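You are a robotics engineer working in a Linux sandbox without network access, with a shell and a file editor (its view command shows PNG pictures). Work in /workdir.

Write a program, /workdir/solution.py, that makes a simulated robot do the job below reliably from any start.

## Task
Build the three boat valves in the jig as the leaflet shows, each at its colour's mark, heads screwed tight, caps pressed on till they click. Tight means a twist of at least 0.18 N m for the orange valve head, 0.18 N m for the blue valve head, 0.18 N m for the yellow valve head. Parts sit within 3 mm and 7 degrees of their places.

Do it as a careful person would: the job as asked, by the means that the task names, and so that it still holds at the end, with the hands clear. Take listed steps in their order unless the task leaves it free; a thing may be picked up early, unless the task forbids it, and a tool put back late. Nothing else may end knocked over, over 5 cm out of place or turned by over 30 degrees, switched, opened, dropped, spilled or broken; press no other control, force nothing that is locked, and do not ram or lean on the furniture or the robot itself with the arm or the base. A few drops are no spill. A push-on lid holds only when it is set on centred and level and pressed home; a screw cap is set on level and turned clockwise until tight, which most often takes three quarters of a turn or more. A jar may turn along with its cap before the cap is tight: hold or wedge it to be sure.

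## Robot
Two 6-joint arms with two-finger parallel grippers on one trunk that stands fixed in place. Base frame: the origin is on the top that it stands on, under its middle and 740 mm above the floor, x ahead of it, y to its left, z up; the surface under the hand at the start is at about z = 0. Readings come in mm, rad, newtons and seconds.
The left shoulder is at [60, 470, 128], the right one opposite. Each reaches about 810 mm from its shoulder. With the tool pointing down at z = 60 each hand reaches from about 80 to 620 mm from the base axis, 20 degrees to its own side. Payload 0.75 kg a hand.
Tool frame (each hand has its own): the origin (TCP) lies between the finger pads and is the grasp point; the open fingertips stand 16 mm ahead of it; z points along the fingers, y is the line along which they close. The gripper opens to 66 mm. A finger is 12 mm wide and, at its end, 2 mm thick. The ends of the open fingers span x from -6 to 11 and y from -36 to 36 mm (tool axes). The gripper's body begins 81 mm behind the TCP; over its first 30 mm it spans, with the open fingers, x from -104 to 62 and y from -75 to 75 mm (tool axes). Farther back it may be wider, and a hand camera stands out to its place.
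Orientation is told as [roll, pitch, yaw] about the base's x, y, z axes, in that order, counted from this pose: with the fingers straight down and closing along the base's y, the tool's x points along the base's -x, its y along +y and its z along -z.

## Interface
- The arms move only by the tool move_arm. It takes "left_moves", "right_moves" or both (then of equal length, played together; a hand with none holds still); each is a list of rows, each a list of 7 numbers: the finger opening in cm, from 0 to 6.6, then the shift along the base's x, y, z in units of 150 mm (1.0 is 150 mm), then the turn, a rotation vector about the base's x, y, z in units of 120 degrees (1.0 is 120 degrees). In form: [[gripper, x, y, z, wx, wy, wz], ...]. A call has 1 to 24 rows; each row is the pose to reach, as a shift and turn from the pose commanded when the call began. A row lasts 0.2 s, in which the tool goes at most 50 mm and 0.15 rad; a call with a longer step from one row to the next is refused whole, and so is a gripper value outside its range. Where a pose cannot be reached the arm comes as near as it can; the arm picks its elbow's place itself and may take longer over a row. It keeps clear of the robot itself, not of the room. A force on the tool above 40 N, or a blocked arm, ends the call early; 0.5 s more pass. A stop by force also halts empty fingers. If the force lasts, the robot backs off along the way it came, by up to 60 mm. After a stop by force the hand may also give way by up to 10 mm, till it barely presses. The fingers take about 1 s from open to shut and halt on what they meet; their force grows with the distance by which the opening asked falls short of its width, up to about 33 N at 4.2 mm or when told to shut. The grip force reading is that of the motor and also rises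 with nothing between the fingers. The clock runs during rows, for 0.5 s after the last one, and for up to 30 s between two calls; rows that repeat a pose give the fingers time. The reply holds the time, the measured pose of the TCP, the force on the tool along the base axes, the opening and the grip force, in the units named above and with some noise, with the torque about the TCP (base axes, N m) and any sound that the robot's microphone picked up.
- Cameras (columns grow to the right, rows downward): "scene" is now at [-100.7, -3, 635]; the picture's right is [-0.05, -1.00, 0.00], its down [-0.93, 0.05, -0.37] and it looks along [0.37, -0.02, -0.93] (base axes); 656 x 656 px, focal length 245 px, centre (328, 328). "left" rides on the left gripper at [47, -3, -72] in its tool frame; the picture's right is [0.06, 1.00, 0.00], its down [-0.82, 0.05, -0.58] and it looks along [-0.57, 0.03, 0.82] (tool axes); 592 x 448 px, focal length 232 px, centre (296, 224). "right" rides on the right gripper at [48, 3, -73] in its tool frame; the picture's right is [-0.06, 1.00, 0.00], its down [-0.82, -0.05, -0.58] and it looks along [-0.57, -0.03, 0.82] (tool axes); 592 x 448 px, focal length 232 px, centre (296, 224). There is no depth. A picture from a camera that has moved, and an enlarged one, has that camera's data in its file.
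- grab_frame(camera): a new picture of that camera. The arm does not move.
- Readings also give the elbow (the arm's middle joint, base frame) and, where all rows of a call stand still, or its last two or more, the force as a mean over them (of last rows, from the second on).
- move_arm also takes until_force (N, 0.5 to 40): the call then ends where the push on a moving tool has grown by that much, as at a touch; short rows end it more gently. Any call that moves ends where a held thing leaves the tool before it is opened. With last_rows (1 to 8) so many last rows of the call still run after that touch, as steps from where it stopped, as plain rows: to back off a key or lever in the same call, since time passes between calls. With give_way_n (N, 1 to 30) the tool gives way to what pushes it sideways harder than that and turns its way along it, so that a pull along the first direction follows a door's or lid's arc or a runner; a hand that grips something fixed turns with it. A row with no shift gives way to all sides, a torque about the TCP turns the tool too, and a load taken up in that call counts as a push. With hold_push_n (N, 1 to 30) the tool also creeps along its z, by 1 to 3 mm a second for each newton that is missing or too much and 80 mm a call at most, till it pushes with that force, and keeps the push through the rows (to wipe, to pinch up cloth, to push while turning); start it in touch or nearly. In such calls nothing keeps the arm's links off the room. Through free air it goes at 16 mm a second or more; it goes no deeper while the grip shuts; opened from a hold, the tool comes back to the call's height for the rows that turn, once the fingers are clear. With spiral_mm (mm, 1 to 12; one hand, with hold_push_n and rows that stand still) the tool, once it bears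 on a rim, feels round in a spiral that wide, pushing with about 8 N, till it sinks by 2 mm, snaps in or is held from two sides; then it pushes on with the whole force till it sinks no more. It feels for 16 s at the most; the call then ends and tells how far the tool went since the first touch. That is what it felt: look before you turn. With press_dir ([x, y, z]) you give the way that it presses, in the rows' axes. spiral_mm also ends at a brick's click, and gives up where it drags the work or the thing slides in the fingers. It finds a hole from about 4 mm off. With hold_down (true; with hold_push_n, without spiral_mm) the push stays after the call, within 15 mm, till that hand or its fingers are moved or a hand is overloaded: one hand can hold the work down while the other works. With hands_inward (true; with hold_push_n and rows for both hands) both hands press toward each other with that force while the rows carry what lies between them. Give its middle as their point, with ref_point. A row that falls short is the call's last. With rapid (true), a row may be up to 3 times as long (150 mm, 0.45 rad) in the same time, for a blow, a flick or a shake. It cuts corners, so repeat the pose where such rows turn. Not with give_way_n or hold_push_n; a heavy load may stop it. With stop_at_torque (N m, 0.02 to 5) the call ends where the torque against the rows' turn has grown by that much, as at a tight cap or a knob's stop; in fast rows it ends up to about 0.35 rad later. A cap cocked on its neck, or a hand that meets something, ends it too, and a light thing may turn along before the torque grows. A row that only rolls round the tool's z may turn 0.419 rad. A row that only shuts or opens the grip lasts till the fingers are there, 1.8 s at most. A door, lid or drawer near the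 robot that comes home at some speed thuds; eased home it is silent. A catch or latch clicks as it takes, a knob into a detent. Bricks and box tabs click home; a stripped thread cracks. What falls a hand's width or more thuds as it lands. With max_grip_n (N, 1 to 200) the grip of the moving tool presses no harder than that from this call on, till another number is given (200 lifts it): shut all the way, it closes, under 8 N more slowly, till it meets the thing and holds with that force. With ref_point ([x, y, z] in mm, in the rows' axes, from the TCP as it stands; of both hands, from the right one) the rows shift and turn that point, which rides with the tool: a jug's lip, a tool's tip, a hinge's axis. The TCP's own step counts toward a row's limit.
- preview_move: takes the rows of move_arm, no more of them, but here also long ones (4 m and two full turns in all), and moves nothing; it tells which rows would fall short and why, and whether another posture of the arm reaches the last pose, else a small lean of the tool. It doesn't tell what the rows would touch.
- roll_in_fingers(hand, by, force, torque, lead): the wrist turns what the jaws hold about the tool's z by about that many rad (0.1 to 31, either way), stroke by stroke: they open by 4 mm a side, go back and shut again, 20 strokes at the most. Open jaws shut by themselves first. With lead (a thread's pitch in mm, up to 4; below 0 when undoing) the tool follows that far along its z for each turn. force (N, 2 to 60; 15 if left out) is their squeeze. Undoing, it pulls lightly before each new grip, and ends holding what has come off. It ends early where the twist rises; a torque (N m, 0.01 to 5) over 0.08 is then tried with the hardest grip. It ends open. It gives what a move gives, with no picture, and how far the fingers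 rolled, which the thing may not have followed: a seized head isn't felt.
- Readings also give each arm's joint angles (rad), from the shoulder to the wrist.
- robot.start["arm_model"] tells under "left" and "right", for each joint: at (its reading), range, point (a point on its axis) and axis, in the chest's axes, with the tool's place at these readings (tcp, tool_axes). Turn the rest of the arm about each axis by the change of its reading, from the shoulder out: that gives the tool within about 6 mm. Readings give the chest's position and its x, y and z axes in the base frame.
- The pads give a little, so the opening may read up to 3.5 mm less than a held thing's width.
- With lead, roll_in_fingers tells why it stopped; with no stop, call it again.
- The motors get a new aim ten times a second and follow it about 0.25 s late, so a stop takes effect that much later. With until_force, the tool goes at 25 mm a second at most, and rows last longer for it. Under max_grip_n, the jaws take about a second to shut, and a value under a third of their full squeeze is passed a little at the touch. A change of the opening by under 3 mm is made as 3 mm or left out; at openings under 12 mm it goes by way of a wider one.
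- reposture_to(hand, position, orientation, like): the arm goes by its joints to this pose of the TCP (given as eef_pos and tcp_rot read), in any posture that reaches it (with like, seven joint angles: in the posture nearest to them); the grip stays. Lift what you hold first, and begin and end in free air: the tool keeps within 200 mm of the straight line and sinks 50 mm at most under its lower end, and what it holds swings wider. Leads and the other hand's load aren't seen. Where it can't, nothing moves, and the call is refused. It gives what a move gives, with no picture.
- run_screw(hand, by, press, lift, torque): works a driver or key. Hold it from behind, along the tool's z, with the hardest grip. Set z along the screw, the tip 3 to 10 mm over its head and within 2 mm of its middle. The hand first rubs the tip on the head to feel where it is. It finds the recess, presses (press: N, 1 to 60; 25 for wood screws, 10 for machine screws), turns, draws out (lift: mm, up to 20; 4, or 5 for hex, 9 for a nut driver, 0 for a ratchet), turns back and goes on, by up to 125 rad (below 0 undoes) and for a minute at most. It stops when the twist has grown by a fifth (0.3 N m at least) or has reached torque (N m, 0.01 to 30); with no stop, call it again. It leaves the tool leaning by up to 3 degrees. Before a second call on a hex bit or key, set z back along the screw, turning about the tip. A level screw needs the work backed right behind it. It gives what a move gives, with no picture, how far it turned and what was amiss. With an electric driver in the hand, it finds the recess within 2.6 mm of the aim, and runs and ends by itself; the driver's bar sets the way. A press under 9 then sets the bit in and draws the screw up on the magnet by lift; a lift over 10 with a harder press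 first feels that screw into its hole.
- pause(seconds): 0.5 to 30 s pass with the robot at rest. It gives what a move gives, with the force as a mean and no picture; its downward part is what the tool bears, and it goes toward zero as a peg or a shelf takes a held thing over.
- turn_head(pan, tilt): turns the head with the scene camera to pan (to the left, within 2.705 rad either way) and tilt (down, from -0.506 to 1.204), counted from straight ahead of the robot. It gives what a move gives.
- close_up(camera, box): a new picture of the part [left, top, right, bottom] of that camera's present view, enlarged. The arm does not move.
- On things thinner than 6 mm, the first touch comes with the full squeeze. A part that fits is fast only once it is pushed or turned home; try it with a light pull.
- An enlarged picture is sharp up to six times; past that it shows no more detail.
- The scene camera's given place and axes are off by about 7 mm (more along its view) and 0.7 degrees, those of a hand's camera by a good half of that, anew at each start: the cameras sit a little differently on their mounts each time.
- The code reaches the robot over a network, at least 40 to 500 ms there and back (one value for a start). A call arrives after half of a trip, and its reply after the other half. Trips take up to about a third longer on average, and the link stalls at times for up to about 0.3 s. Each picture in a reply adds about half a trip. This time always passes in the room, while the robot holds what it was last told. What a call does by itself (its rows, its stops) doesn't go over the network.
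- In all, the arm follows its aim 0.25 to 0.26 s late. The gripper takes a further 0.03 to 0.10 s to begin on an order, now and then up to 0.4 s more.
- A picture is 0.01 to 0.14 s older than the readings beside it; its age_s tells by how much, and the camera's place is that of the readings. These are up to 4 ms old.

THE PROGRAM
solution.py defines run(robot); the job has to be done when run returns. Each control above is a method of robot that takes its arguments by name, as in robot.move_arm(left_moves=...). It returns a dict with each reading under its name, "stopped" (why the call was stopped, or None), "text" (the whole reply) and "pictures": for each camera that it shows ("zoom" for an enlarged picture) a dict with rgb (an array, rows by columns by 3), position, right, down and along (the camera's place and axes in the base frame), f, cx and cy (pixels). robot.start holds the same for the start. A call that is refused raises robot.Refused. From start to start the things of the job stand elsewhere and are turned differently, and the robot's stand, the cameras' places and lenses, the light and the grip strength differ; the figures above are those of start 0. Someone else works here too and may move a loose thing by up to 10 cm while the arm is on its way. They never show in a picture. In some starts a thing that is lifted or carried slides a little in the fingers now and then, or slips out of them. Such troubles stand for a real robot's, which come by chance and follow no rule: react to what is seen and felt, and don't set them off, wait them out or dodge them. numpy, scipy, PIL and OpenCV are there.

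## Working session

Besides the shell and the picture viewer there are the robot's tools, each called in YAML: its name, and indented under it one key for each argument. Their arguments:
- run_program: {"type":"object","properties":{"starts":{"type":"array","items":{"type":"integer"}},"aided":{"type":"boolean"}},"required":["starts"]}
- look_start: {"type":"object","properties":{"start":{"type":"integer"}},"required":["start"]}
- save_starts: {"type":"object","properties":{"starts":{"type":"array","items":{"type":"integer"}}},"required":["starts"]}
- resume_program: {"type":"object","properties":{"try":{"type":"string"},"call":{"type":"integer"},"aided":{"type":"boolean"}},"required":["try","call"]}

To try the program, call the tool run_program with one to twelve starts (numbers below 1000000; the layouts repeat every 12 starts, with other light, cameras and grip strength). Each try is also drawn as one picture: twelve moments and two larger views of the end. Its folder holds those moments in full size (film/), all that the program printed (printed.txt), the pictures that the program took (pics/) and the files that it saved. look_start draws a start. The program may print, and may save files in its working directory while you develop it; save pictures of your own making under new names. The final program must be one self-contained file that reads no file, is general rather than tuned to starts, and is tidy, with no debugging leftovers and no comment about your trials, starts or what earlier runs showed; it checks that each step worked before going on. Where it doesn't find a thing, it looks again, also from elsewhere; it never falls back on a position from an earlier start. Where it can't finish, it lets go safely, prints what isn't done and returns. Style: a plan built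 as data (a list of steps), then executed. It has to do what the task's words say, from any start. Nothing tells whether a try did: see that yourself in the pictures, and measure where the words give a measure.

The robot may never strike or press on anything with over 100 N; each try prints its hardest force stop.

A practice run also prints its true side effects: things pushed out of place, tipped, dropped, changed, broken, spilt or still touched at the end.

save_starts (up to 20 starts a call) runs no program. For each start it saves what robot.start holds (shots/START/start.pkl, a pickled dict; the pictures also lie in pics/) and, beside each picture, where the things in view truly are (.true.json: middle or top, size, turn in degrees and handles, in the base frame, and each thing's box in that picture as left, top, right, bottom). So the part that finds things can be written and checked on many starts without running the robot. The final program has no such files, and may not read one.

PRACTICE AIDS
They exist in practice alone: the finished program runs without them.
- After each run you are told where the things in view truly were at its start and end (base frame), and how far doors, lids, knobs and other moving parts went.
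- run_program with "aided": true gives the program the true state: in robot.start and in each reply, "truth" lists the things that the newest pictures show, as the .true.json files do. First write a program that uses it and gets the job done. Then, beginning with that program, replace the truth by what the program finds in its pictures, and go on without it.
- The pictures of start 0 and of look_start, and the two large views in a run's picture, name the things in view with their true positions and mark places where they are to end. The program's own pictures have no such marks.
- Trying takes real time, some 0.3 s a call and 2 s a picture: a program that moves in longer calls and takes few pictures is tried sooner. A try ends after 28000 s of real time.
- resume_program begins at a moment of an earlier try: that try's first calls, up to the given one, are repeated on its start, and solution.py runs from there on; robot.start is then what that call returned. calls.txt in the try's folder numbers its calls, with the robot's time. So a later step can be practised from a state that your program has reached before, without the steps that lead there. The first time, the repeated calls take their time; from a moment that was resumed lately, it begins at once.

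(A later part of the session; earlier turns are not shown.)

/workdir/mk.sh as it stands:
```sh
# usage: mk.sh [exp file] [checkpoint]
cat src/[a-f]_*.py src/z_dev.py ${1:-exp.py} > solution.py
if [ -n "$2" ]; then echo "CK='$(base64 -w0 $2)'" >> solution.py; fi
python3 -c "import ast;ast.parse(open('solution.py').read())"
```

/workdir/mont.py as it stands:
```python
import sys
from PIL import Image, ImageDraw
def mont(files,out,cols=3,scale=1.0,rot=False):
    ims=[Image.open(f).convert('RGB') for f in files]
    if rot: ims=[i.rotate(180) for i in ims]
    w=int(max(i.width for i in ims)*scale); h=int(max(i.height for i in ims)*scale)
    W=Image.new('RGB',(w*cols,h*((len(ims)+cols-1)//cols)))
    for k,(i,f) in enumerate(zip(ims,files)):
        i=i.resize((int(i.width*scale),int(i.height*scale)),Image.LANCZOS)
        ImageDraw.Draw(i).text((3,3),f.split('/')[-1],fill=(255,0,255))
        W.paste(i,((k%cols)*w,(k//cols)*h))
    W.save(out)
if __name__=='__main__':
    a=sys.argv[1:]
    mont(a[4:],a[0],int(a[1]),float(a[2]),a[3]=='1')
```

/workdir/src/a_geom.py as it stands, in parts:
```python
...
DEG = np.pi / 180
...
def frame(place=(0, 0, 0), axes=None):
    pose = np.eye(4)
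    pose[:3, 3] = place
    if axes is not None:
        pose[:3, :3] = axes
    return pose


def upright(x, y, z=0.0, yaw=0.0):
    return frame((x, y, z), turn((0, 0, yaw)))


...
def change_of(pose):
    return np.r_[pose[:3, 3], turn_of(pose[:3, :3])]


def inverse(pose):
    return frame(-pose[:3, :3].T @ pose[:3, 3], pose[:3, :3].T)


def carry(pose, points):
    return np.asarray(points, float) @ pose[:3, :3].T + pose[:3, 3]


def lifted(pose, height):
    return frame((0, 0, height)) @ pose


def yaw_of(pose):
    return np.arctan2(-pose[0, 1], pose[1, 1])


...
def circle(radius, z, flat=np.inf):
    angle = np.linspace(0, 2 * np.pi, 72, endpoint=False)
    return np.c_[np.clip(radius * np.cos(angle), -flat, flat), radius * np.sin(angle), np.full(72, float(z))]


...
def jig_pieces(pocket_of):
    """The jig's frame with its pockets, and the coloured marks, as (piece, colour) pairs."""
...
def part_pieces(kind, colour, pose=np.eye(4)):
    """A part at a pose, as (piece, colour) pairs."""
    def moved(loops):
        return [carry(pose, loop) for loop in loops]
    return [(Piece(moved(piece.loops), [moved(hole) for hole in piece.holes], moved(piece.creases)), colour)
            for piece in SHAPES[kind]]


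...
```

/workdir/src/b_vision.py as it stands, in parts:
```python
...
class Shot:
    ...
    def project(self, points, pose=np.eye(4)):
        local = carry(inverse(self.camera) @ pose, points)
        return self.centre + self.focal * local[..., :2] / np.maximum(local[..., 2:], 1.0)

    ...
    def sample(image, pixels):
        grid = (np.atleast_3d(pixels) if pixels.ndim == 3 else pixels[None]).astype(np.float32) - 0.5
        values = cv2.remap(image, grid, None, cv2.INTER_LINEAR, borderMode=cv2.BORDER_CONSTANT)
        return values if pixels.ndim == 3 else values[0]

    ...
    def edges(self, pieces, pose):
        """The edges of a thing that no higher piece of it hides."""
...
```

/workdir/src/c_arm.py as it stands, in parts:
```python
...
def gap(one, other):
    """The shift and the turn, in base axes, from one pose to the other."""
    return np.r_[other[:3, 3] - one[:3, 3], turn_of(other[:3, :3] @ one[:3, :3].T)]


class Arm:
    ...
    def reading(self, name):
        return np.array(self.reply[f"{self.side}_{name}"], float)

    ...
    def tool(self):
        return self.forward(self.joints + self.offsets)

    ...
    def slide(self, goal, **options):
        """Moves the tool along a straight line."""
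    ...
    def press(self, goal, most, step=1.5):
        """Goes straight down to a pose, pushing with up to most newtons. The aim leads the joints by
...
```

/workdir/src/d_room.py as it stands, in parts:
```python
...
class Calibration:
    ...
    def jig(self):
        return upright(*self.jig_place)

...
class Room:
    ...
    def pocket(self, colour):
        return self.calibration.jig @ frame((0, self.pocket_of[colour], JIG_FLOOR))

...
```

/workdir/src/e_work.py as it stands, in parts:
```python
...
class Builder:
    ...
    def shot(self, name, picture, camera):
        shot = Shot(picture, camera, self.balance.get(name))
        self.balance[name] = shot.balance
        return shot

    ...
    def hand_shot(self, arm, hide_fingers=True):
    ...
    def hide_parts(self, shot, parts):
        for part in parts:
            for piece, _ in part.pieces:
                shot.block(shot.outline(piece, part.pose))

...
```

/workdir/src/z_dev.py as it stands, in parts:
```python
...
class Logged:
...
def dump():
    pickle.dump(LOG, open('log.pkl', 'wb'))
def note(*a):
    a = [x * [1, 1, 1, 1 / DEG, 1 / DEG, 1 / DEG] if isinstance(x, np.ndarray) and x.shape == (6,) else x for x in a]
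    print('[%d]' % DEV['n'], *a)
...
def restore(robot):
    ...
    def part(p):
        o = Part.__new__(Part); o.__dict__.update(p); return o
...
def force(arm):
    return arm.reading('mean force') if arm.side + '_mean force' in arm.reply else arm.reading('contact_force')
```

View /workdir/pics/m.png

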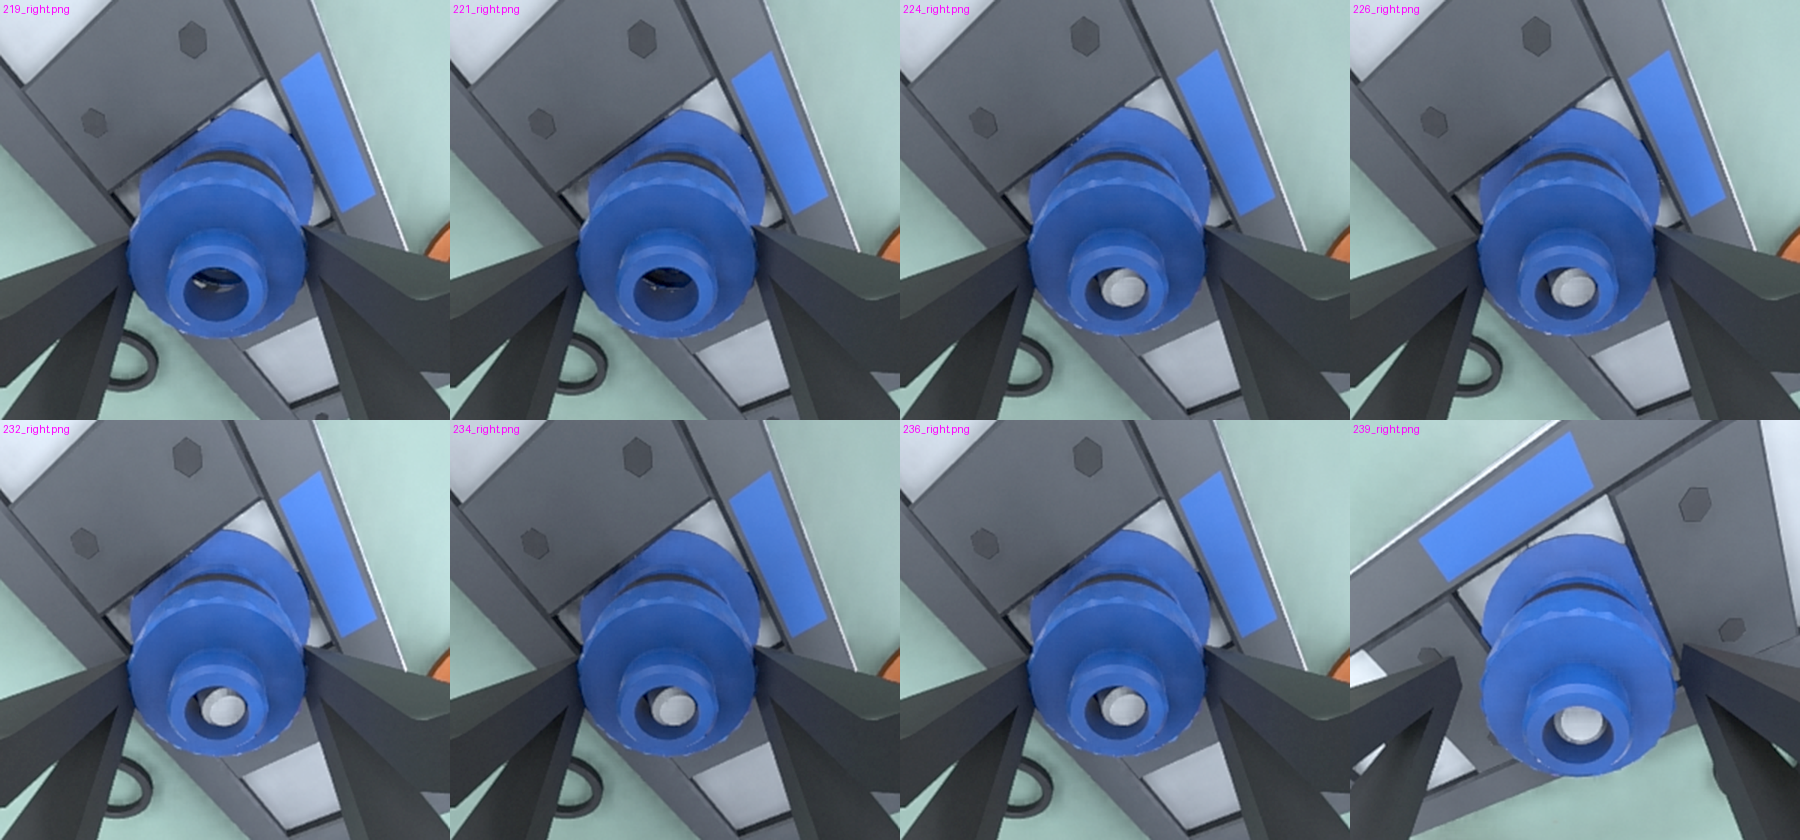

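```bash
cd /workdir && cat > off.py <<'E'
import pickle,sys,glob,json,base64
from PIL import Image
def load(ck, start=1):
    src=''.join(open(f).read() for f in sorted(glob.glob('src/[a-f]_*.py')))+open('src/z_dev.py').read()
    G={'CK':base64.b64encode(open(ck,'rb').read())}; exec(src,G)
    class R:
        start=pickle.load(open('shots/%d/start.pkl'%1,'rb')); truth=None
    G['DEV']['robot']=R
    G['B']=G['restore'](R); return G
def pic(f):
    import numpy as np
    j=json.load(open(f[:-4]+'.json')); j['rgb']=np.array(Image.open(f).convert('RGB')); return j
E
cat runs/014_start1/pics/219_right.json; cat > an12.py <<'E'
from off import *
globals().update(load(sys.argv[1])); run=sys.argv[2]; side=sys.argv[3]
arm=B.arms[side=='right']
L=pickle.load(open(run+'/log.pkl','rb'))
grabs=[i for i,d in enumerate(L) if d['call']=='grab_frame' and d['args']['camera']==side]
files=sorted(glob.glob(run+'/pics/*_%s.png'%side))[-len(grabs):]
last=None
for i,f in zip(grabs,files):
    rep=[d['reply'] for d in L[:i] if 'time' in d['reply']]
    if rep: arm.note(rep[-1])
    p=pic(f)
    class Rb:
        def grab_frame(s,camera): return {'pictures':{camera:p}}
    B.robot=Rb(); shot=B.hand_shot(arm)
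    if np.linalg.norm(arm.tool[:2,3]-B.room.pocket('blue')[:2,3])>30: continue
    B.hide_parts(shot,sum(B.room.built.values(),[]))
    out=''
    if arm.part:
        fit=shot.fit(arm.part.pieces,arm.tool@arm.held,[2,2,1,.008,.008,1e-3],(10,6,4,2,2)); arm.part.pose=fit.pose; B.hide_parts(shot,[arm.part])
        out=gap(arm.tool@arm.held,fit.pose)[:3]
    fit=shot.fit(jig_pieces(B.room.pocket_of),B.calibration.jig,[5,5,5,.03,.03,.03],(8,5,3,2,2))
    seen=fit.pose@frame((0,0,45)); g=gap(B.calibration.jig@frame((0,0,45)),seen)
    print(L[i]['n'],'%.2f'%fit.support,g*[1,1,1,57.3,57.3,57.3],'held',out,'dq',(arm.joints-last)*1000 if last is not None else '')
    last=arm.joints
E
python3 an12.py runs/014_start1/ck_180.pkl runs/014_start1 right
```

```text
{"position": [245.9, -38.0, 142.6], "right": [-0.8312, 0.5535, -0.0513], "down": [0.4267, 0.6944, 0.5793], "along": [0.3564, 0.4597, -0.8135], "f": 232.1, "cx": 296.0, "cy": 224.0, "age_s": 0.032}180 1.00 [1.15 0.31 0.07 0.18 0.1  0.01] held [ 0.13  0.44 -0.44] dq 
185 0.99 [ 1.15  0.36 -0.1   0.12  0.11  0.01] held [ 0.27  0.47 -0.54] dq [ -1.47   4.33  52.61  -4.94 -75.18  -0.84]
187 1.00 [ 1.18  0.34 -0.06  0.1   0.14 -0.01] held [ 0.32  0.5  -0.59] dq [ 0.14  4.17  0.77 -0.39 -3.2   0.38]
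189 1.00 [ 1.13  0.22 -0.25  0.12  0.09  0.  ] held [-0.12  0.29 -0.9 ] dq [ 2.29  2.06  4.82  2.21 -9.71 -0.88]
191 1.00 [ 1.12  0.32 -0.22  0.1   0.15 -0.02] held [-0.09  0.18 -0.78] dq [-1.15  0.67 -0.37  2.18  0.11 -6.27]
193 1.00 [ 1.2   0.35 -0.21  0.11  0.19  0.  ] held [-0.05  0.17 -0.75] dq [-0.51  0.15  0.42  0.38 -0.58 -0.75]
195 1.00 [ 1.13  0.35 -0.28  0.12  0.16 -0.  ] held [-0.05  0.14 -0.69] dq [-0.16 -0.13  0.61  0.21 -0.22  0.15]
197 1.00 [ 1.19  0.26 -0.27  0.11  0.18  0.  ] held [-0.09  0.15 -0.66] dq [-0.41 -0.44  1.13  0.25 -0.66 -0.21]
199 1.00 [ 1.22  0.34 -0.24  0.1   0.21 -0.  ] held [-0.05  0.15 -0.63] dq [-0.34  0.1  -0.19  0.48  0.    0.05]
201 1.00 [ 1.17  0.34 -0.21  0.12  0.2   0.01] held [-0.09  0.14 -0.59] dq [ 0.02 -0.08  0.12 -0.1  -0.19  0.05]
203 0.98 [ 0.16  0.91 -0.06 -0.12 -0.07 -0.08] held [ 2.55 -0.42  0.39] dq [   0.05   10.28   15.57   -1.2    -7.92 1502.79]
```

```bash
cd /workdir && python3 - <<'E'
s=open('an12.py').read()
s=s.replace("out=gap(arm.tool@arm.held,fit.pose)[:3]","out=gap(arm.tool@arm.held,fit.pose)[:3]; hp=fit.pose@frame((0,0,14))")
s=s.replace("    last=arm.joints\n","""    last=arm.joints
    T=[t for t in L[i]['reply']['truth'] if t['name']=='blue valve head'][0]
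    print('      head in jig',carry(inverse(fit.pose),hp[:3,3]),T['centre'],'tool',arm.tool[:3,3],'read',arm.reading('eef_pos'))
""")
open('an12.py','w').write(s)
E
python3 an12.py runs/014_start1/ck_180.pkl runs/014_start1 right; python3 -c "
import json;T=json.load(open('shots/1/pics/000_scene.true.json'));print(T if isinstance(T,list) else T.keys())" | cut -c1-600
```

```text
180 1.00 [1.15 0.31 0.07 0.18 0.1  0.01] held [ 0.13  0.44 -0.44] dq 
      head in jig [-0.95 -0.7  80.98] [269.0, -1.0, 83.0] tool [268.01   3.36  88.86] read [272.9  -1.   87.7]
185 0.99 [ 1.15  0.36 -0.1   0.12  0.11  0.01] held [ 0.27  0.47 -0.54] dq [ -1.47   4.33  52.61  -4.94 -75.18  -0.84]
      head in jig [ 1.37 -0.23 63.31] [271.0, -1.0, 65.0] tool [270.1    3.86  71.12] read [274.9  -0.7  70.1]
187 1.00 [ 1.18  0.34 -0.06  0.1   0.14 -0.01] held [ 0.32  0.5  -0.59] dq [ 0.14  4.17  0.77 -0.39 -3.2   0.38]
      head in jig [ 1.46 -0.02 60.84] [271.0, -1.0, 62.0] tool [270.18   4.04  68.74] read [274.9  -0.2  68. ]
189 1.00 [ 1.13  0.22 -0.25  0.12  0.09  0.  ] held [-0.12  0.29 -0.9 ] dq [ 2.29  2.06  4.82  2.21 -9.71 -0.88]
      head in jig [-0.12  1.15 58.22] [270.0, 1.0, 59.0] tool [268.9    5.17  66.26] read [275.2   0.2  65.6]
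191 1.00 [ 1.12  0.32 -0.22  0.1   0.15 -0.02] held [-0.09  0.18 -0.78] dq [-1.15  0.67 -0.37  2.18  0.11 -6.27]
      head in jig [ 0.05  0.88 58.08] [270.0, 1.0, 59.0] tool [269.07   5.13  66.02] read [274.    0.8  65.3]
193 1.00 [ 1.2   0.35 -0.21  0.11  0.19  0.  ] held [-0.05  0.17 -0.75] dq [-0.51  0.15  0.42  0.38 -0.58 -0.75]
      head in jig [ 0.14  0.75 57.89] [270.0, 0.0, 59.0] tool [269.25   5.05  65.82] read [274.1   0.7  65. ]
195 1.00 [ 1.13  0.35 -0.28  0.12  0.16 -0.  ] held [-0.05  0.14 -0.69] dq [-0.16 -0.13  0.61  0.21 -0.22  0.15]
      head in jig [ 0.19  0.59 57.91] [270.0, 0.0, 59.0] tool [269.24   4.93  65.71] read [274.1   0.6  65. ]
197 1.00 [ 1.19  0.26 -0.27  0.11  0.18  0.  ] held [-0.09  0.15 -0.66] dq [-0.41 -0.44  1.13  0.25 -0.66 -0.21]
      head in jig [ 0.18  0.47 57.84] [270.0, 0.0, 59.0] tool [269.33   4.73  65.6 ] read [274.2   0.4  64.9]
199 1.00 [ 1.22  0.34 -0.24  0.1   0.21 -0.  ] held [-0.05  0.15 -0.63] dq [-0.34  0.1  -0.19  0.48  0.    0.05]
      head in jig [ 0.26  0.39 57.84] [270.0, 0.0, 59.0] tool [269.43   4.74  65.61] read [274.3   0.4  64.9]
201 1.00 [ 1.17  0.34 -0.21  0.12  0.2   0.01] held [-0.09  0.14 -0.59] dq [ 0.02 -0.08  0.12 -0.1  -0.19  0.05]
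      head in jig [ 0.29  0.38 57.85] [270.0, 0.0, 59.0] tool [269.44   4.74  65.62] read [274.3   0.4  64.8]
203 0.98 [ 0.16  0.91 -0.06 -0.12 -0.07 -0.08] held [ 2.55 -0.42  0.39] dq [   0.05   10.28   15.57   -1.2    -7.92 1502.79]
      head in jig [ 2.01 -2.94 48.84] [271.0, 0.0, 58.0] tool [268.27   1.37  55.77] read [273.9  -4.1  54.8]
dict_keys(['time_s', 'things'])
```

```bash
cd /workdir && python3 - <<'E'
s=open('an12.py').read()
s=s.replace("B.robot=Rb(); shot=B.hand_shot(arm)","B.robot=Rb(); shot=B.hand_shot(arm); clear=shot.clear.copy()")
s+='''
    shot.clear=clear; B.hide_parts(shot,[arm.part])
    base=part_pieces('base','blue'); pieces=base[:2]+part_pieces('seal','black',frame((0,0,18)))+base[2:]
    fb=shot.fit(pieces,fit.pose@upright(0,0,13,np.pi/2),[2,2,.1,.002,.002,.05],(6,4,3,2))
    T=[t for t in L[i]['reply']['truth'] if t['name']=='blue valve base'][0]
    print('      base in jig',carry(inverse(fit.pose),fb.pose[:3,3]),'%.2f %d'%(fb.support,fb.count),yaw_of(fb.pose)/DEG,T['centre'],T['yaw'],np.sqrt(np.diag(np.linalg.inv(fb.weight[:2,:2]))))
    if L[i]['n'] in (180,187,191,203):
        im=np.clip(shot.rgb,0,255).astype(np.uint8); im=cv2.resize(im[40:300,166:426],None,fx=3,fy=3,interpolation=cv2.INTER_CUBIC)
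        for P,pose in((pieces,fb.pose),(arm.part.pieces,arm.part.pose)):
            e=shot.edges(P,pose); px=shot.project(e.points,pose)
            for q in px[shot.sample(shot.clear,px)>0] if P is pieces else px: cv2.circle(im,tuple(int(v) for v in((q-(166,40))*3*16-8)),20,(255,0,255) if P is pieces else (255,255,0),-1,cv2.LINE_AA,4)
        Image.fromarray(im).save('pics/b%d.png'%L[i]['n'])
'''
open('an12.py','w').write(s)
E
python3 an12.py runs/014_start1/ck_180.pkl runs/014_start1 right | grep -v held; python3 mont.py pics/m.png 2 1 0 pics/b180.png pics/b187.png
```

```text
      head in jig [-0.95 -0.7  80.98] [269.0, -1.0, 83.0] tool [268.01   3.36  88.86] read [272.9  -1.   87.7]
      base in jig [-0.56  0.56 13.  ] 0.97 64 90.43834926833956 [269.0, 1.0, 30.0] 90.0 [0.1  0.12]
      head in jig [ 1.37 -0.23 63.31] [271.0, -1.0, 65.0] tool [270.1    3.86  71.12] read [274.9  -0.7  70.1]
      base in jig [-0.5   0.66 13.  ] 0.96 73 90.38701010717207 [269.0, 1.0, 30.0] 90.0 [0.09 0.1 ]
      head in jig [ 1.46 -0.02 60.84] [271.0, -1.0, 62.0] tool [270.18   4.04  68.74] read [274.9  -0.2  68. ]
      base in jig [-0.56  0.66 13.  ] 0.93 75 90.57671394359919 [269.0, 1.0, 30.0] 90.0 [0.09 0.1 ]
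      head in jig [-0.12  1.15 58.22] [270.0, 1.0, 59.0] tool [268.9    5.17  66.26] read [275.2   0.2  65.6]
      base in jig [-0.29  0.21 13.02] 0.90 73 92.05236523732627 [270.0, 0.0, 31.0] 91.0 [0.09 0.12]
      head in jig [ 0.05  0.88 58.08] [270.0, 1.0, 59.0] tool [269.07   5.13  66.02] read [274.    0.8  65.3]
      base in jig [-0.07  0.27 13.01] 0.90 72 92.24687143968151 [270.0, 0.0, 30.0] 92.0 [0.09 0.11]
      head in jig [ 0.14  0.75 57.89] [270.0, 0.0, 59.0] tool [269.25   5.05  65.82] read [274.1   0.7  65. ]
      base in jig [ 0.07  0.33 13.  ] 0.93 70 92.1826266938089 [270.0, 0.0, 30.0] 92.0 [0.09 0.1 ]
      head in jig [ 0.19  0.59 57.91] [270.0, 0.0, 59.0] tool [269.24   4.93  65.71] read [274.1   0.6  65. ]
      base in jig [ 0.15  0.28 13.  ] 0.93 70 92.18892384885527 [270.0, 0.0, 30.0] 92.0 [0.09 0.1 ]
      head in jig [ 0.18  0.47 57.84] [270.0, 0.0, 59.0] tool [269.33   4.73  65.6 ] read [274.2   0.4  64.9]
      base in jig [ 0.21  0.25 13.  ] 0.93 70 92.20239652357253 [270.0, 0.0, 30.0] 92.0 [0.09 0.1 ]
      head in jig [ 0.26  0.39 57.84] [270.0, 0.0, 59.0] tool [269.43   4.74  65.61] read [274.3   0.4  64.9]
      base in jig [ 0.27  0.21 12.99] 0.91 70 92.16208635045159 [270.0, 0.0, 30.0] 92.0 [0.09 0.1 ]
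      head in jig [ 0.29  0.38 57.85] [270.0, 0.0, 59.0] tool [269.44   4.74  65.62] read [274.3   0.4  64.8]
      base in jig [ 0.32  0.22 12.99] 0.91 70 92.13792774588653 [270.0, 0.0, 30.0] 92.0 [0.09 0.1 ]
      head in jig [ 2.01 -2.94 48.84] [271.0, 0.0, 58.0] tool [268.27   1.37  55.77] read [273.9  -4.1  54.8]
      base in jig [ 0.69  0.45 13.02] 0.67 92 91.70738666868387 [271.0, 0.0, 30.0] 91.0 [0.09 0.08]
```

View /workdir/pics/m.png

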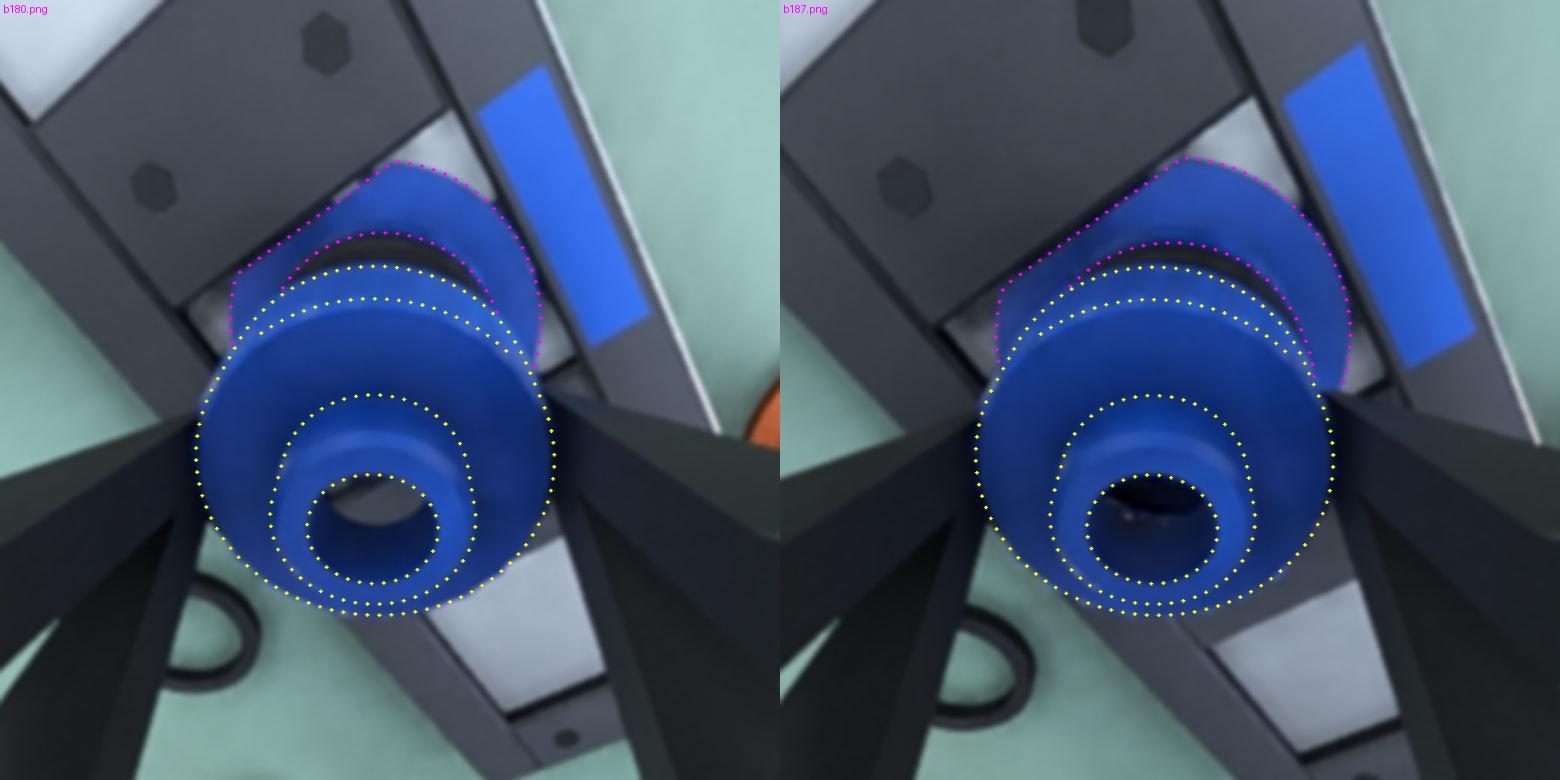

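```bash
cd /workdir && cat >> src/z_dev.py <<'E'
def stack(near):
    return [(t['name'].split()[-1], t['centre'], t['yaw'], t['tilt']) for t in DEV['robot'].truth if np.hypot(*(np.array(t['centre'][:2]) - near[:2])) < 30]
E
cat > exp.py <<'E'
def look(B, arm, colour):
    shot = B.hand_shot(arm); part = arm.part
    fit = shot.fit(part.pieces, arm.tool @ arm.held, [2, 2, 1, 0.008, 0.008, 1e-3], (6, 4, 2, 2))
    arm.held = inverse(arm.tool) @ fit.pose; part.pose = fit.pose
    B.hide_parts(shot, [part]); clear = shot.clear.copy(); B.hide_parts(shot, B.room.built[colour])
    jig = shot.fit(jig_pieces(B.room.pocket_of), B.calibration.jig, [5, 5, 5, .03, .03, .03], (8, 5, 3, 2, 2)).pose
    shot.clear = clear
    base = part_pieces('base', 'blue'); pieces = base[:2] + part_pieces('seal', 'black', frame((0, 0, 18))) + base[2:]
    fb = shot.fit(pieces, jig @ upright(0, 0, 13, np.pi / 2), [2, 2, .1, .002, .002, .05], (6, 4, 3, 2))
    floor = fb.pose @ upright(0, 0, 0, yaw_of(part.pose) - yaw_of(fb.pose))
    note('head-base', change_of(inverse(floor) @ part.pose), force(arm), stack(floor[:3, 3]))
    return floor
def run(robot):
    robot = Logged(robot); B = restore(robot); L, R = B.arms; arm = R
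    try:
        for trial in range(3):
            floor = look(B, arm, 'blue')
            goal = lambda h: lifted(floor, h) @ inverse(arm.held)
            for k in range(6):
                for h in (46, 41, 37): B.slide(arm, goal(h), pace=12)
                e = gap(goal(0), arm.tool); note('approach', e)
                if np.hypot(*e[:2]) < 0.5: break
            floor = look(B, arm, 'blue')
            for left, push in arm.press(goal(30), 3, step=0.7):
                look(B, arm, 'blue')
            for h in (34, 37, 42, 48):
                B.slide(arm, goal(h), pace=12); look(B, arm, 'blue')
                if force(arm)[2] < -6: return
    except Exception: traceback.print_exc(file=__import__('sys').stdout)
    dump()
E
sh mk.sh exp.py runs/014_start1/ck_180.pkl
```

```text
(no output)
```

resume_program:
  try: "014_start1"
  call: 180
  aided: true

```text
start 1: the program ran to its end; ended at 314 s after 95 calls; force stops 0; side effects: boat head blue is still touched; picture: runs/015_start1/film.png
truly, at the start (base frame, mm): orange valve base middle [181.0, 94.0, 17.0], turned 12.0 degrees; white poppet middle [413.0, 131.0, 13.0], turned -43.0 degrees; black seal middle [360.0, 285.0, 4.0], turned 55.0 degrees; blue valve base middle [532.0, 446.0, 17.0], turned 129.0 degrees; white poppet middle [431.0, 204.0, 13.0], turned -2.0 degrees; black seal middle [375.0, 47.0, 4.0], turned -4.0 degrees; yellow valve base middle [227.0, 264.0, 17.0], turned 141.0 degrees; white poppet middle [343.0, 401.0, 13.0], turned -50.0 degrees; black seal middle [265.0, 361.0, 4.0], turned -143.0 degrees; orange valve head middle [381.0, -145.0, 14.0], turned -168.0 degrees; orange dust cap middle [251.0, -276.0, 8.0], turned 128.0 degrees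; blue valve head middle [112.0, -260.0, 14.0], turned 113.0 degrees; blue dust cap middle [320.0, -331.0, 8.0], turned 118.0 degrees; yellow valve head middle [168.0, -182.0, 14.0], turned -100.0 degrees; yellow dust cap middle [159.0, -347.0, 8.0], turned -61.0 degrees; leaflet middle [630.0, -6.0, 133.0], turned -91.0 degrees
truly, at the end (base frame, mm): orange valve base middle [181.0, 94.0, 17.0], turned 12.0 degrees; white poppet middle [413.0, 131.0, 13.0], turned -43.0 degrees; black seal middle [360.0, 285.0, 4.0], turned 55.0 degrees; blue valve base middle [275.0, -1.0, 47.0], turned 90.0 degrees; white poppet middle [431.0, 204.0, 13.0], turned -2.0 degrees; black seal middle [375.0, 47.0, 4.0], turned -4.0 degrees; yellow valve base middle [227.0, 264.0, 17.0], turned 141.0 degrees; white poppet middle [274.0, -1.0, 63.0], turned -114.0 degrees; black seal middle [275.0, -1.0, 52.0], turned -173.0 degrees; orange valve head middle [381.0, -145.0, 14.0], turned -168.0 degrees; orange dust cap middle [251.0, -276.0, 8.0], turned 128.0 degrees; blue valve head middle [274.0, -2.0, 76.0], turned 98.0 degrees; blue dust cap middle [320.0, -331.0, 8.0], turned 118.0 degrees; yellow valve head middle [168.0, -182.0, 14.0], turned -100.0 degrees; yellow dust cap middle [159.0, -347.0, 8.0], turned -61.0 degrees; leaflet middle [630.0, -6.0, 133.0], turned -91.0 degrees
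.0, 37.0], 90.0, 1), ('poppet', [274.0, 3.0, 53.0], -114.0, 1), ('seal', [274.0, 2.0, 42.0], -172.0, 1), ('head', [274.0, 2.0, 66.0], 98.0, 1)]
[257] head-base [ 0.4   2.03 36.94  1.   -0.52 -0.  ] [2.26 5.43 8.76] [('base', [274.0, 2.0, 36.0], 90.0, 3), ('poppet', [273.0, 2.0, 52.0], -114.0, 3), ('seal', [274.0, 2.0, 41.0], -172.0, 3), ('head', [273.0, 1.0, 65.0], 98.0, 3)]
[259] head-base [ 0.32  2.02 37.02  1.53 -0.66 -0.  ] [1.64 4.29 8.24] [('base', [274.0, 2.0, 36.0], 90.0, 3), ('poppet', [273.0, 2.0, 52.0], -114.0, 3), ('seal', [274.0, 2.0, 41.0], -172.0, 3), ('head', [273.0, 1.0, 65.0], 98.0, 3)]
[261] head-base [-0.25  0.72 36.91  1.92 -0.92 -0.  ] [ 1.67  3.8  10.09] [('base', [274.0, 2.0, 36.0], 90.0, 3), ('poppet', [273.0, 2.0, 52.0], -114.0, 3), ('seal', [274.0, 2.0, 41.0], -172.0, 3), ('head', [273.0, 1.0, 65.0], 98.0, 3)]
[263] head-base [-0.39 -2.15 36.99  2.12 -0.81 -0.01] [0.59 1.68 8.59] [('base', [274.0, 2.0, 36.0], 90.0, 3), ('poppet', [273.0, 2.0, 52.0], -114.0, 3), ('seal', [274.0, 2.0, 41.0], -172.0, 3), ('head', [273.0, 1.0, 65.0], 98.0, 3)]
[265] head-base [-0.43 -2.13 37.01  2.27 -0.94 -0.01] [0.23 0.44 8.5 ] [('base', [274.0, 2.0, 36.0], 90.0, 3), ('poppet', [273.0, 2.0, 52.0], -114.0, 3), ('seal', [274.0, 2.0, 41.0], -172.0, 3), ('head', [273.0, 1.0, 65.0], 98.0, 3)]
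[267] head-base [-0.53 -2.53 36.62  2.68 -1.1  -0.01] [ 1.64  3.58 10.37] [('base', [274.0, 2.0, 36.0], 90.0, 4), ('poppet', [273.0, 2.0, 52.0], -114.0, 4), ('seal', [274.0, 1.0, 41.0], -172.0, 4), ('head', [273.0, 0.0, 65.0], 98.0, 4)]
[269] head-base [-0.93 -4.33 35.14  0.48  0.04  0.  ] [-3.  -5.8  4.7] [('base', [273.0, 1.0, 35.0], 90.0, 6), ('poppet', [272.0, 1.0, 51.0], -114.0, 6), ('seal', [273.0, 0.0, 40.0], -173.0, 6), ('head', [271.0, -1.0, 64.0], 98.0, 6)]
[271] head-base [-0.75 -3.92 35.3   0.83 -0.16  0.  ] [-3.1 -6.3  3.6] [('base', [273.0, 1.0, 36.0], 90.0, 6), ('poppet', [272.0, 1.0, 52.0], -114.0, 6), ('seal', [273.0, 1.0, 41.0], -173.0, 6), ('head', [271.0, -1.0, 64.0], 98.0, 6)]
[273] head-base [-0.52 -2.64 36.71  0.19 -0.08  0.  ] [-2.3 -7.4 -1.7] [('base', [273.0, -1.0, 37.0], 89.0, 4), ('poppet', [272.0, -1.0, 53.0], -115.0, 4), ('seal', [273.0, -2.0, 42.0], -173.0, 4), ('head', [272.0, -3.0, 65.0], 98.0, 4)]
[275] head-base [ 2.05 -2.28 47.81  1.1   0.02 -0.  ] [-3.1 -4.8 -1.2] [('base', [275.0, -1.0, 47.0], 90.0, 4), ('poppet', [274.0, -1.0, 63.0], -114.0, 4), ('seal', [275.0, -1.0, 52.0], -173.0, 4), ('head', [274.0, -2.0, 76.0], 98.0, 4)]
```

```bash
cd /workdir && sed -e "s/'//g; s/\.0\([],]\)/\1/g; s/(seal[^)]*), //" runs/015_start1/printed.txt | cut -c1-200 | head -50
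```

```text
[181] head-base [-0.29 -2.07 54.6  -1.22  0.22 -0.01] [3.36 7.6  0.  ] [(base, [269, 1, 30], 90, 0), (poppet, [269, -1, 46], -109, 0), (head, [269, -1, 83], 98, 0)]
[184] approach [ 0.79  0.46 39.18  0.18 -0.22  0.06]
[187] approach [ 0.69 -0.52 36.26 -0.28 -0.01 -0.21]
[190] approach [-0.31 -0.04 37.17 -0.04 -0.09  0.13]
[191] head-base [ 0.71 -0.56 37.04 -0.03 -0.12  0.  ] [1.1 1.2 1.2] [(base, [269, 1, 30], 90, 0), (poppet, [269, -1, 46], -109, 0), (head, [270, 0, 65], 98, 1)]
[193] head-base [-0.33 -0.8  34.93 -0.35 -0.13 -0.  ] [-0.24 -0.59  1.25] [(base, [269, 1, 30], 90, 0), (poppet, [269, -1, 46], -109, 0), (head, [269, 0, 63], 98, 1)]
[195] head-base [-0.28  0.06 33.63 -0.11 -0.31  0.  ] [0.18 0.2  1.42] [(base, [269, 1, 30], 90, 0), (poppet, [269, -1, 46], -109, 0), (head, [269, 1, 62], 98, 1)]
[197] head-base [-0.11  0.29 31.94 -0.07 -0.41  0.  ] [0.33 0.52 1.87] [(base, [269, 1, 30], 90, 0), (poppet, [269, 1, 46], -114, 0), (head, [269, 1, 60], 98, 1)]
[199] head-base [-0.01 -0.05 31.25 -0.39 -0.43  0.  ] [0.03 0.28 1.29] [(base, [269, 1, 30], 90, 0), (poppet, [269, 1, 46], -114, 0), (head, [269, 1, 59], 98, 0)]
[201] head-base [ 0.11 -0.07 31.12 -0.6  -0.37  0.  ] [-0.42 -2.04  5.4 ] [(base, [269, 1, 30], 90, 0), (poppet, [269, 1, 46], -114, 0), (head, [269, 1, 59], 98, 0)]
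[203] head-base [ 0.08 -0.04 31.01 -0.64 -0.54  0.  ] [-0.66 -2.94  6.68] [(base, [270, 1, 30], 90, 0), (poppet, [269, 1, 46], -114, 0), (head, [269, 1, 59], 98, 0)]
[205] head-base [ 0.17 -0.04 30.97 -0.72 -0.49  0.  ] [-0.23 -2.15  7.53] [(base, [270, 1, 30], 90, 0), (poppet, [269, 1, 46], -114, 0), (head, [270, 1, 59], 98, 0)]
[207] head-base [ 0.18 -0.05 30.96 -0.73 -0.5   0.  ] [-0.21 -1.59  8.23] [(base, [270, 1, 30], 90, 0), (poppet, [269, 1, 46], -114, 0), (head, [270, 1, 59], 98, 0)]
[209] head-base [ 0.21 -0.05 30.94 -0.74 -0.45  0.  ] [ 0.08 -1.96  9.02] [(base, [270, 1, 30], 90, 0), (poppet, [270, 1, 46], -114, 0), (head, [270, 1, 59], 98, 0)]
[211] head-base [ 0.3  -0.27 31.23 -0.35 -0.16 -0.  ] [ 2.2  5.1 -2.1] [(base, [270, 0, 30], 90, 0), (poppet, [270, 1, 46], -114, 0), (head, [270, 0, 59], 98, 0)]
[213] head-base [ 0.59 -0.78 35.3  -0.2   0.27 -0.  ] [ 0.1  0.5 -4.7] [(base, [270, 0, 34], 90, 1), (poppet, [270, 1, 50], -114, 1), (head, [270, 0, 63], 98, 1)]
[215] head-base [-1.68 -1.93 42.06 -0.03  0.21  0.  ] [ 1.3  0.1 -4.5] [(base, [268, 2, 41], 90, 1), (poppet, [268, 2, 57], -114, 1), (head, [268, 1, 70], 98, 1)]
[217] head-base [-0.19 -2.19 49.29 -0.07  0.08 -0.  ] [ 1.  -0.3 -3.1] [(base, [271, 1, 49], 90, 1), (poppet, [271, 2, 65], -114, 1), (head, [271, 1, 77], 98, 1)]
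[218] head-base [-0.36 -2.28 49.51 -0.11 -0.01  0.  ] [ 1.  -0.3 -3.1] [(base, [271, 2, 49], 90, 1), (poppet, [271, 2, 65], -114, 1), (head, [271, 1, 78], 98, 1)]
[221] approach [-0.44 -0.78 37.82 -0.33  0.25  0.06]
[224] approach [-0.53  0.1  37.72  0.02 -0.03  0.18]
[227] approach [-0.02 -0.79 37.82  0.08 -0.04 -0.31]
[230] approach [-0.24 -0.18 37.73 -0.14  0.17  0.07]
[231] head-base [-0.06 -1.13 37.44 -0.09  0.09 -0.  ] [-2.  -4.8  2.2] [(base, [272, 3, 37], 90, 1), (poppet, [272, 3, 53], -114, 1), (head, [272, 3, 65], 98, 1)]
[233] head-base [-0.04 -1.07 37.45 -0.13  0.1  -0.  ] [-3.37 -7.52  4.2 ] [(base, [272, 3, 37], 90, 1), (poppet, [272, 4, 53], -114, 1), (head, [272, 3, 65], 98, 1)]
[235] head-base [-0.09 -1.08 37.41 -0.07  0.08 -0.  ] [-1.32 -2.51  6.41] [(base, [272, 3, 37], 90, 1), (poppet, [272, 4, 53], -114, 1), (head, [272, 3, 65], 98, 1)]
[237] head-base [-0.07 -1.11 37.33 -0.04 -0.    0.  ] [-1.33 -2.72  6.55] [(base, [272, 3, 37], 90, 1), (poppet, [272, 4, 53], -114, 1), (head, [272, 3, 65], 98, 1)]
[239] head-base [-0.08 -1.12 37.3   0.02  0.08  0.  ] [-0.6  -0.07  9.83] [(base, [272, 4, 37], 90, 1), (poppet, [272, 4, 53], -114, 1), (head, [272, 3, 65], 98, 1)]
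[241] head-base [ 0.38  2.6  37.14  0.52  0.09  0.  ] [-0.5 -0.8 13. ] [(base, [272, 5, 36], 90, 1), (poppet, [272, 6, 52], -114, 1), (head, [272, 5, 65], 98, 1)]
[243] head-base [ 1.37  6.42 37.14  0.27  0.12  0.  ] [-3.  -5.4  6.3] [(base, [272, 6, 36], 90, 1), (poppet, [272, 6, 53], -114, 1), (head, [272, 5, 65], 98, 1)]
[245] head-base [-0.32 -0.99 37.73 -0.32 -0.15 -0.  ] [ 1.9  2.2 -2.3] [(base, [271, 3, 37], 89, 0), (poppet, [271, 4, 53], -114, 0), (head, [271, 3, 66], 98, 0)]
[247] head-base [-0.04 -1.27 44.55 -0.67  0.08 -0.  ] [-0.1 -0.2 -3.4] [(base, [273, 2, 44], 89, 0), (poppet, [273, 3, 60], -114, 0), (head, [273, 2, 73], 98, 0)]
[248] head-base [-0.15 -1.32 44.73 -0.59  0.1  -0.  ] [-0.1 -0.2 -3.4] [(base, [273, 2, 44], 89, 0), (poppet, [273, 3, 60], -114, 0), (head, [273, 2, 73], 98, 0)]
[251] approach [ 0.73  0.08 37.48  0.15 -0.07 -0.28]
[254] approach [-0.18 -0.22 37.76 -0.05 -0.04  0.11]
[255] head-base [ 0.79  3.65 37.48 -0.04 -0.26  0.  ] [-1.1 -0.6  6.9] [(base, [274, 3, 37], 90, 1), (poppet, [274, 3, 53], -114, 1), (head, [274, 2, 66], 98, 1)]
[257] head-base [ 0.4   2.03 36.94  1.   -0.52 -0.  ] [2.26 5.43 8.76] [(base, [274, 2, 36], 90, 3), (poppet, [273, 2, 52], -114, 3), (head, [273, 1, 65], 98, 3)]
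[259] head-base [ 0.32  2.02 37.02  1.53 -0.66 -0.  ] [1.64 4.29 8.24] [(base, [274, 2, 36], 90, 3), (poppet, [273, 2, 52], -114, 3), (head, [273, 1, 65], 98, 3)]
[261] head-base [-0.25  0.72 36.91  1.92 -0.92 -0.  ] [ 1.67  3.8  10.09] [(base, [274, 2, 36], 90, 3), (poppet, [273, 2, 52], -114, 3), (head, [273, 1, 65], 98, 3)]
[263] head-base [-0.39 -2.15 36.99  2.12 -0.81 -0.01] [0.59 1.68 8.59] [(base, [274, 2, 36], 90, 3), (poppet, [273, 2, 52], -114, 3), (head, [273, 1, 65], 98, 3)]
[265] head-base [-0.43 -2.13 37.01  2.27 -0.94 -0.01] [0.23 0.44 8.5 ] [(base, [274, 2, 36], 90, 3), (poppet, [273, 2, 52], -114, 3), (head, [273, 1, 65], 98, 3)]
[267] head-base [-0.53 -2.53 36.62  2.68 -1.1  -0.01] [ 1.64  3.58 10.37] [(base, [274, 2, 36], 90, 4), (poppet, [273, 2, 52], -114, 4), (head, [273, 0, 65], 98, 4)]
[269] head-base [-0.93 -4.33 35.14  0.48  0.04  0.  ] [-3.  -5.8  4.7] [(base, [273, 1, 35], 90, 6), (poppet, [272, 1, 51], -114, 6), (head, [271, -1, 64], 98, 6)]
[271] head-base [-0.75 -3.92 35.3   0.83 -0.16  0.  ] [-3.1 -6.3  3.6] [(base, [273, 1, 36], 90, 6), (poppet, [272, 1, 52], -114, 6), (head, [271, -1, 64], 98, 6)]
[273] head-base [-0.52 -2.64 36.71  0.19 -0.08  0.  ] [-2.3 -7.4 -1.7] [(base, [273, -1, 37], 89, 4), (poppet, [272, -1, 53], -115, 4), (head, [272, -3, 65], 98, 4)]
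[275] head-base [ 2.05 -2.28 47.81  1.1   0.02 -0.  ] [-3.1 -4.8 -1.2] [(base, [275, -1, 47], 90, 4), (poppet, [274, -1, 63], -114, 4), (head, [274, -2, 76], 98, 4)]
```

```bash
cd /workdir && cat > exp.py <<'E'
def run(robot):
    robot = Logged(robot); B = restore(robot); L, R = B.arms; arm = R
    try:
        for a in B.arms:
            print('roll axis in tool', carry(inverse(a.rest), a.pivots[5]), a.rest[:3, :3].T @ a.axes[5], a.limits[5])
        r = robot.pause(seconds=0.5); arm.note(r); near = np.array([270, 0])
        for k in range(4):
            r = robot.roll_in_fingers(hand='right', by=6.0, force=15, torque=0.25, lead=3)
            arm.note(r); print(r['text'].split('head pan')[1], r['stopped'], r['time'], arm.reading('eef_pos'), arm.reading('tcp_rot'), arm.reading('torque'), arm.joints[5])
            shot = B.hand_shot(arm); note(stack(near))
            if abs(r['fingers rolled']) < 5.5: break
    except Exception: traceback.print_exc(file=__import__('sys').stdout)
    dump()
E
sh mk.sh exp.py runs/014_start1/ck_180.pkl
```

```text
(no output)
```

resume_program:
  try: "015_start1"
  call: 203
  aided: true

```text
start 1: the program ran to its end; ended at 359 s after 7 calls; force stops 0; side effects: none; picture: runs/016_start1/film.png
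truly, at the start (base frame, mm): orange valve base middle [181.0, 94.0, 17.0], turned 12.0 degrees; white poppet middle [413.0, 131.0, 13.0], turned -43.0 degrees; black seal middle [360.0, 285.0, 4.0], turned 55.0 degrees; blue valve base middle [532.0, 446.0, 17.0], turned 129.0 degrees; white poppet middle [431.0, 204.0, 13.0], turned -2.0 degrees; black seal middle [375.0, 47.0, 4.0], turned -4.0 degrees; yellow valve base middle [227.0, 264.0, 17.0], turned 141.0 degrees; white poppet middle [343.0, 401.0, 13.0], turned -50.0 degrees; black seal middle [265.0, 361.0, 4.0], turned -143.0 degrees; orange valve head middle [381.0, -145.0, 14.0], turned -168.0 degrees; orange dust cap middle [251.0, -276.0, 8.0], turned 128.0 degrees; blue valve head middle [112.0, -260.0, 14.0], turned 113.0 degrees; blue dust cap middle [320.0, -331.0, 8.0], turned 118.0 degrees; yellow valve head middle [168.0, -182.0, 14.0], turned -100.0 degrees; yellow dust cap middle [159.0, -347.0, 8.0], turned -61.0 degrees; leaflet middle [630.0, -6.0, 133.0], turned -91.0 degrees
truly, at the end (base frame, mm): orange valve base middle [181.0, 94.0, 17.0], turned 12.0 degrees; white poppet middle [413.0, 131.0, 13.0], turned -43.0 degrees; black seal middle [360.0, 285.0, 4.0], turned 55.0 degrees; blue valve base middle [270.0, 0.0, 30.0], turned 91.0 degrees; white poppet middle [431.0, 204.0, 13.0], turned -2.0 degrees; black seal middle [375.0, 47.0, 4.0], turned -4.0 degrees; yellow valve base middle [227.0, 264.0, 17.0], turned 141.0 degrees; white poppet middle [270.0, 0.0, 46.0], turned -113.0 degrees; black seal middle [270.0, -1.0, 35.0], turned -171.0 degrees; orange valve head middle [381.0, -145.0, 14.0], turned -168.0 degrees; orange dust cap middle [251.0, -276.0, 8.0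], turned 128.0 degrees; blue valve head middle [270.0, 0.0, 53.0], turned 94.0 degrees; blue dust cap middle [320.0, -331.0, 8.0], turned 118.0 degrees; yellow valve head middle [168.0, -182.0, 14.0], turned -100.0 degrees; yellow dust cap middle [159.0, -347.0, 8.0], turned -61.0 degrees; leaflet middle [630.0, -6.0, 133.0], turned -91.0 degrees
roll axis in tool [ -0.03  -0.06 -95.01] [-0. -0. -1.] [-3.05  3.05]
roll axis in tool [  0.07   0.05 -95.01] [0. 0. 1.] [-3.05  3.05]
, tilt: [-0.002, 1.051]
fingers rolled: 6.004
strokes: 4 None 285.4 [272.4  -1.2  62.2] [-0.04  0.02  1.33] [-0.11  0.02  0.03] -0.1609999012606153
[183] [('base', [269.0, 0.0, 30.0], 89.0, 0), ('poppet', [269.0, 1.0, 46.0], -115.0, 0), ('seal', [270.0, 0.0, 35.0], -174.0, 0), ('head', [269.0, 0.0, 56.0], 115.0, 0)]
, tilt: [-0.002, 1.051]
fingers rolled: 6.004
strokes: 4 None 336.6 [275.5   0.6  52.1] [-0.05  0.01  1.14] [0.03 0.03 0.01] 0.03999993360464744
[185] [('base', [271.0, 0.0, 30.0], 88.0, 0), ('poppet', [270.0, 1.0, 46.0], -115.0, 0), ('seal', [271.0, 0.0, 35.0], -174.0, 0), ('head', [271.0, 0.0, 53.0], 132.0, 0)]
[186] STOPPED the twist at the wrist rose to the torque asked for
, tilt: [-0.002, 1.051]
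fingers rolled: 0.733
strokes: 2
stopped: the twist at the wrist rose to the torque asked for the twist at the wrist rose to the torque asked for 358.5 [274.5   2.4  53.3] [-0.05  0.01  1.16] [-0.09 -0.01 -0.01] 0.015999934659820914
[187] [('base', [270.0, 0.0, 30.0], 91.0, 0), ('poppet', [270.0, 0.0, 46.0], -113.0, 0), ('seal', [270.0, -1.0, 35.0], -171.0, 0), ('head', [270.0, 0.0, 53.0], 94.0, 0)]
```

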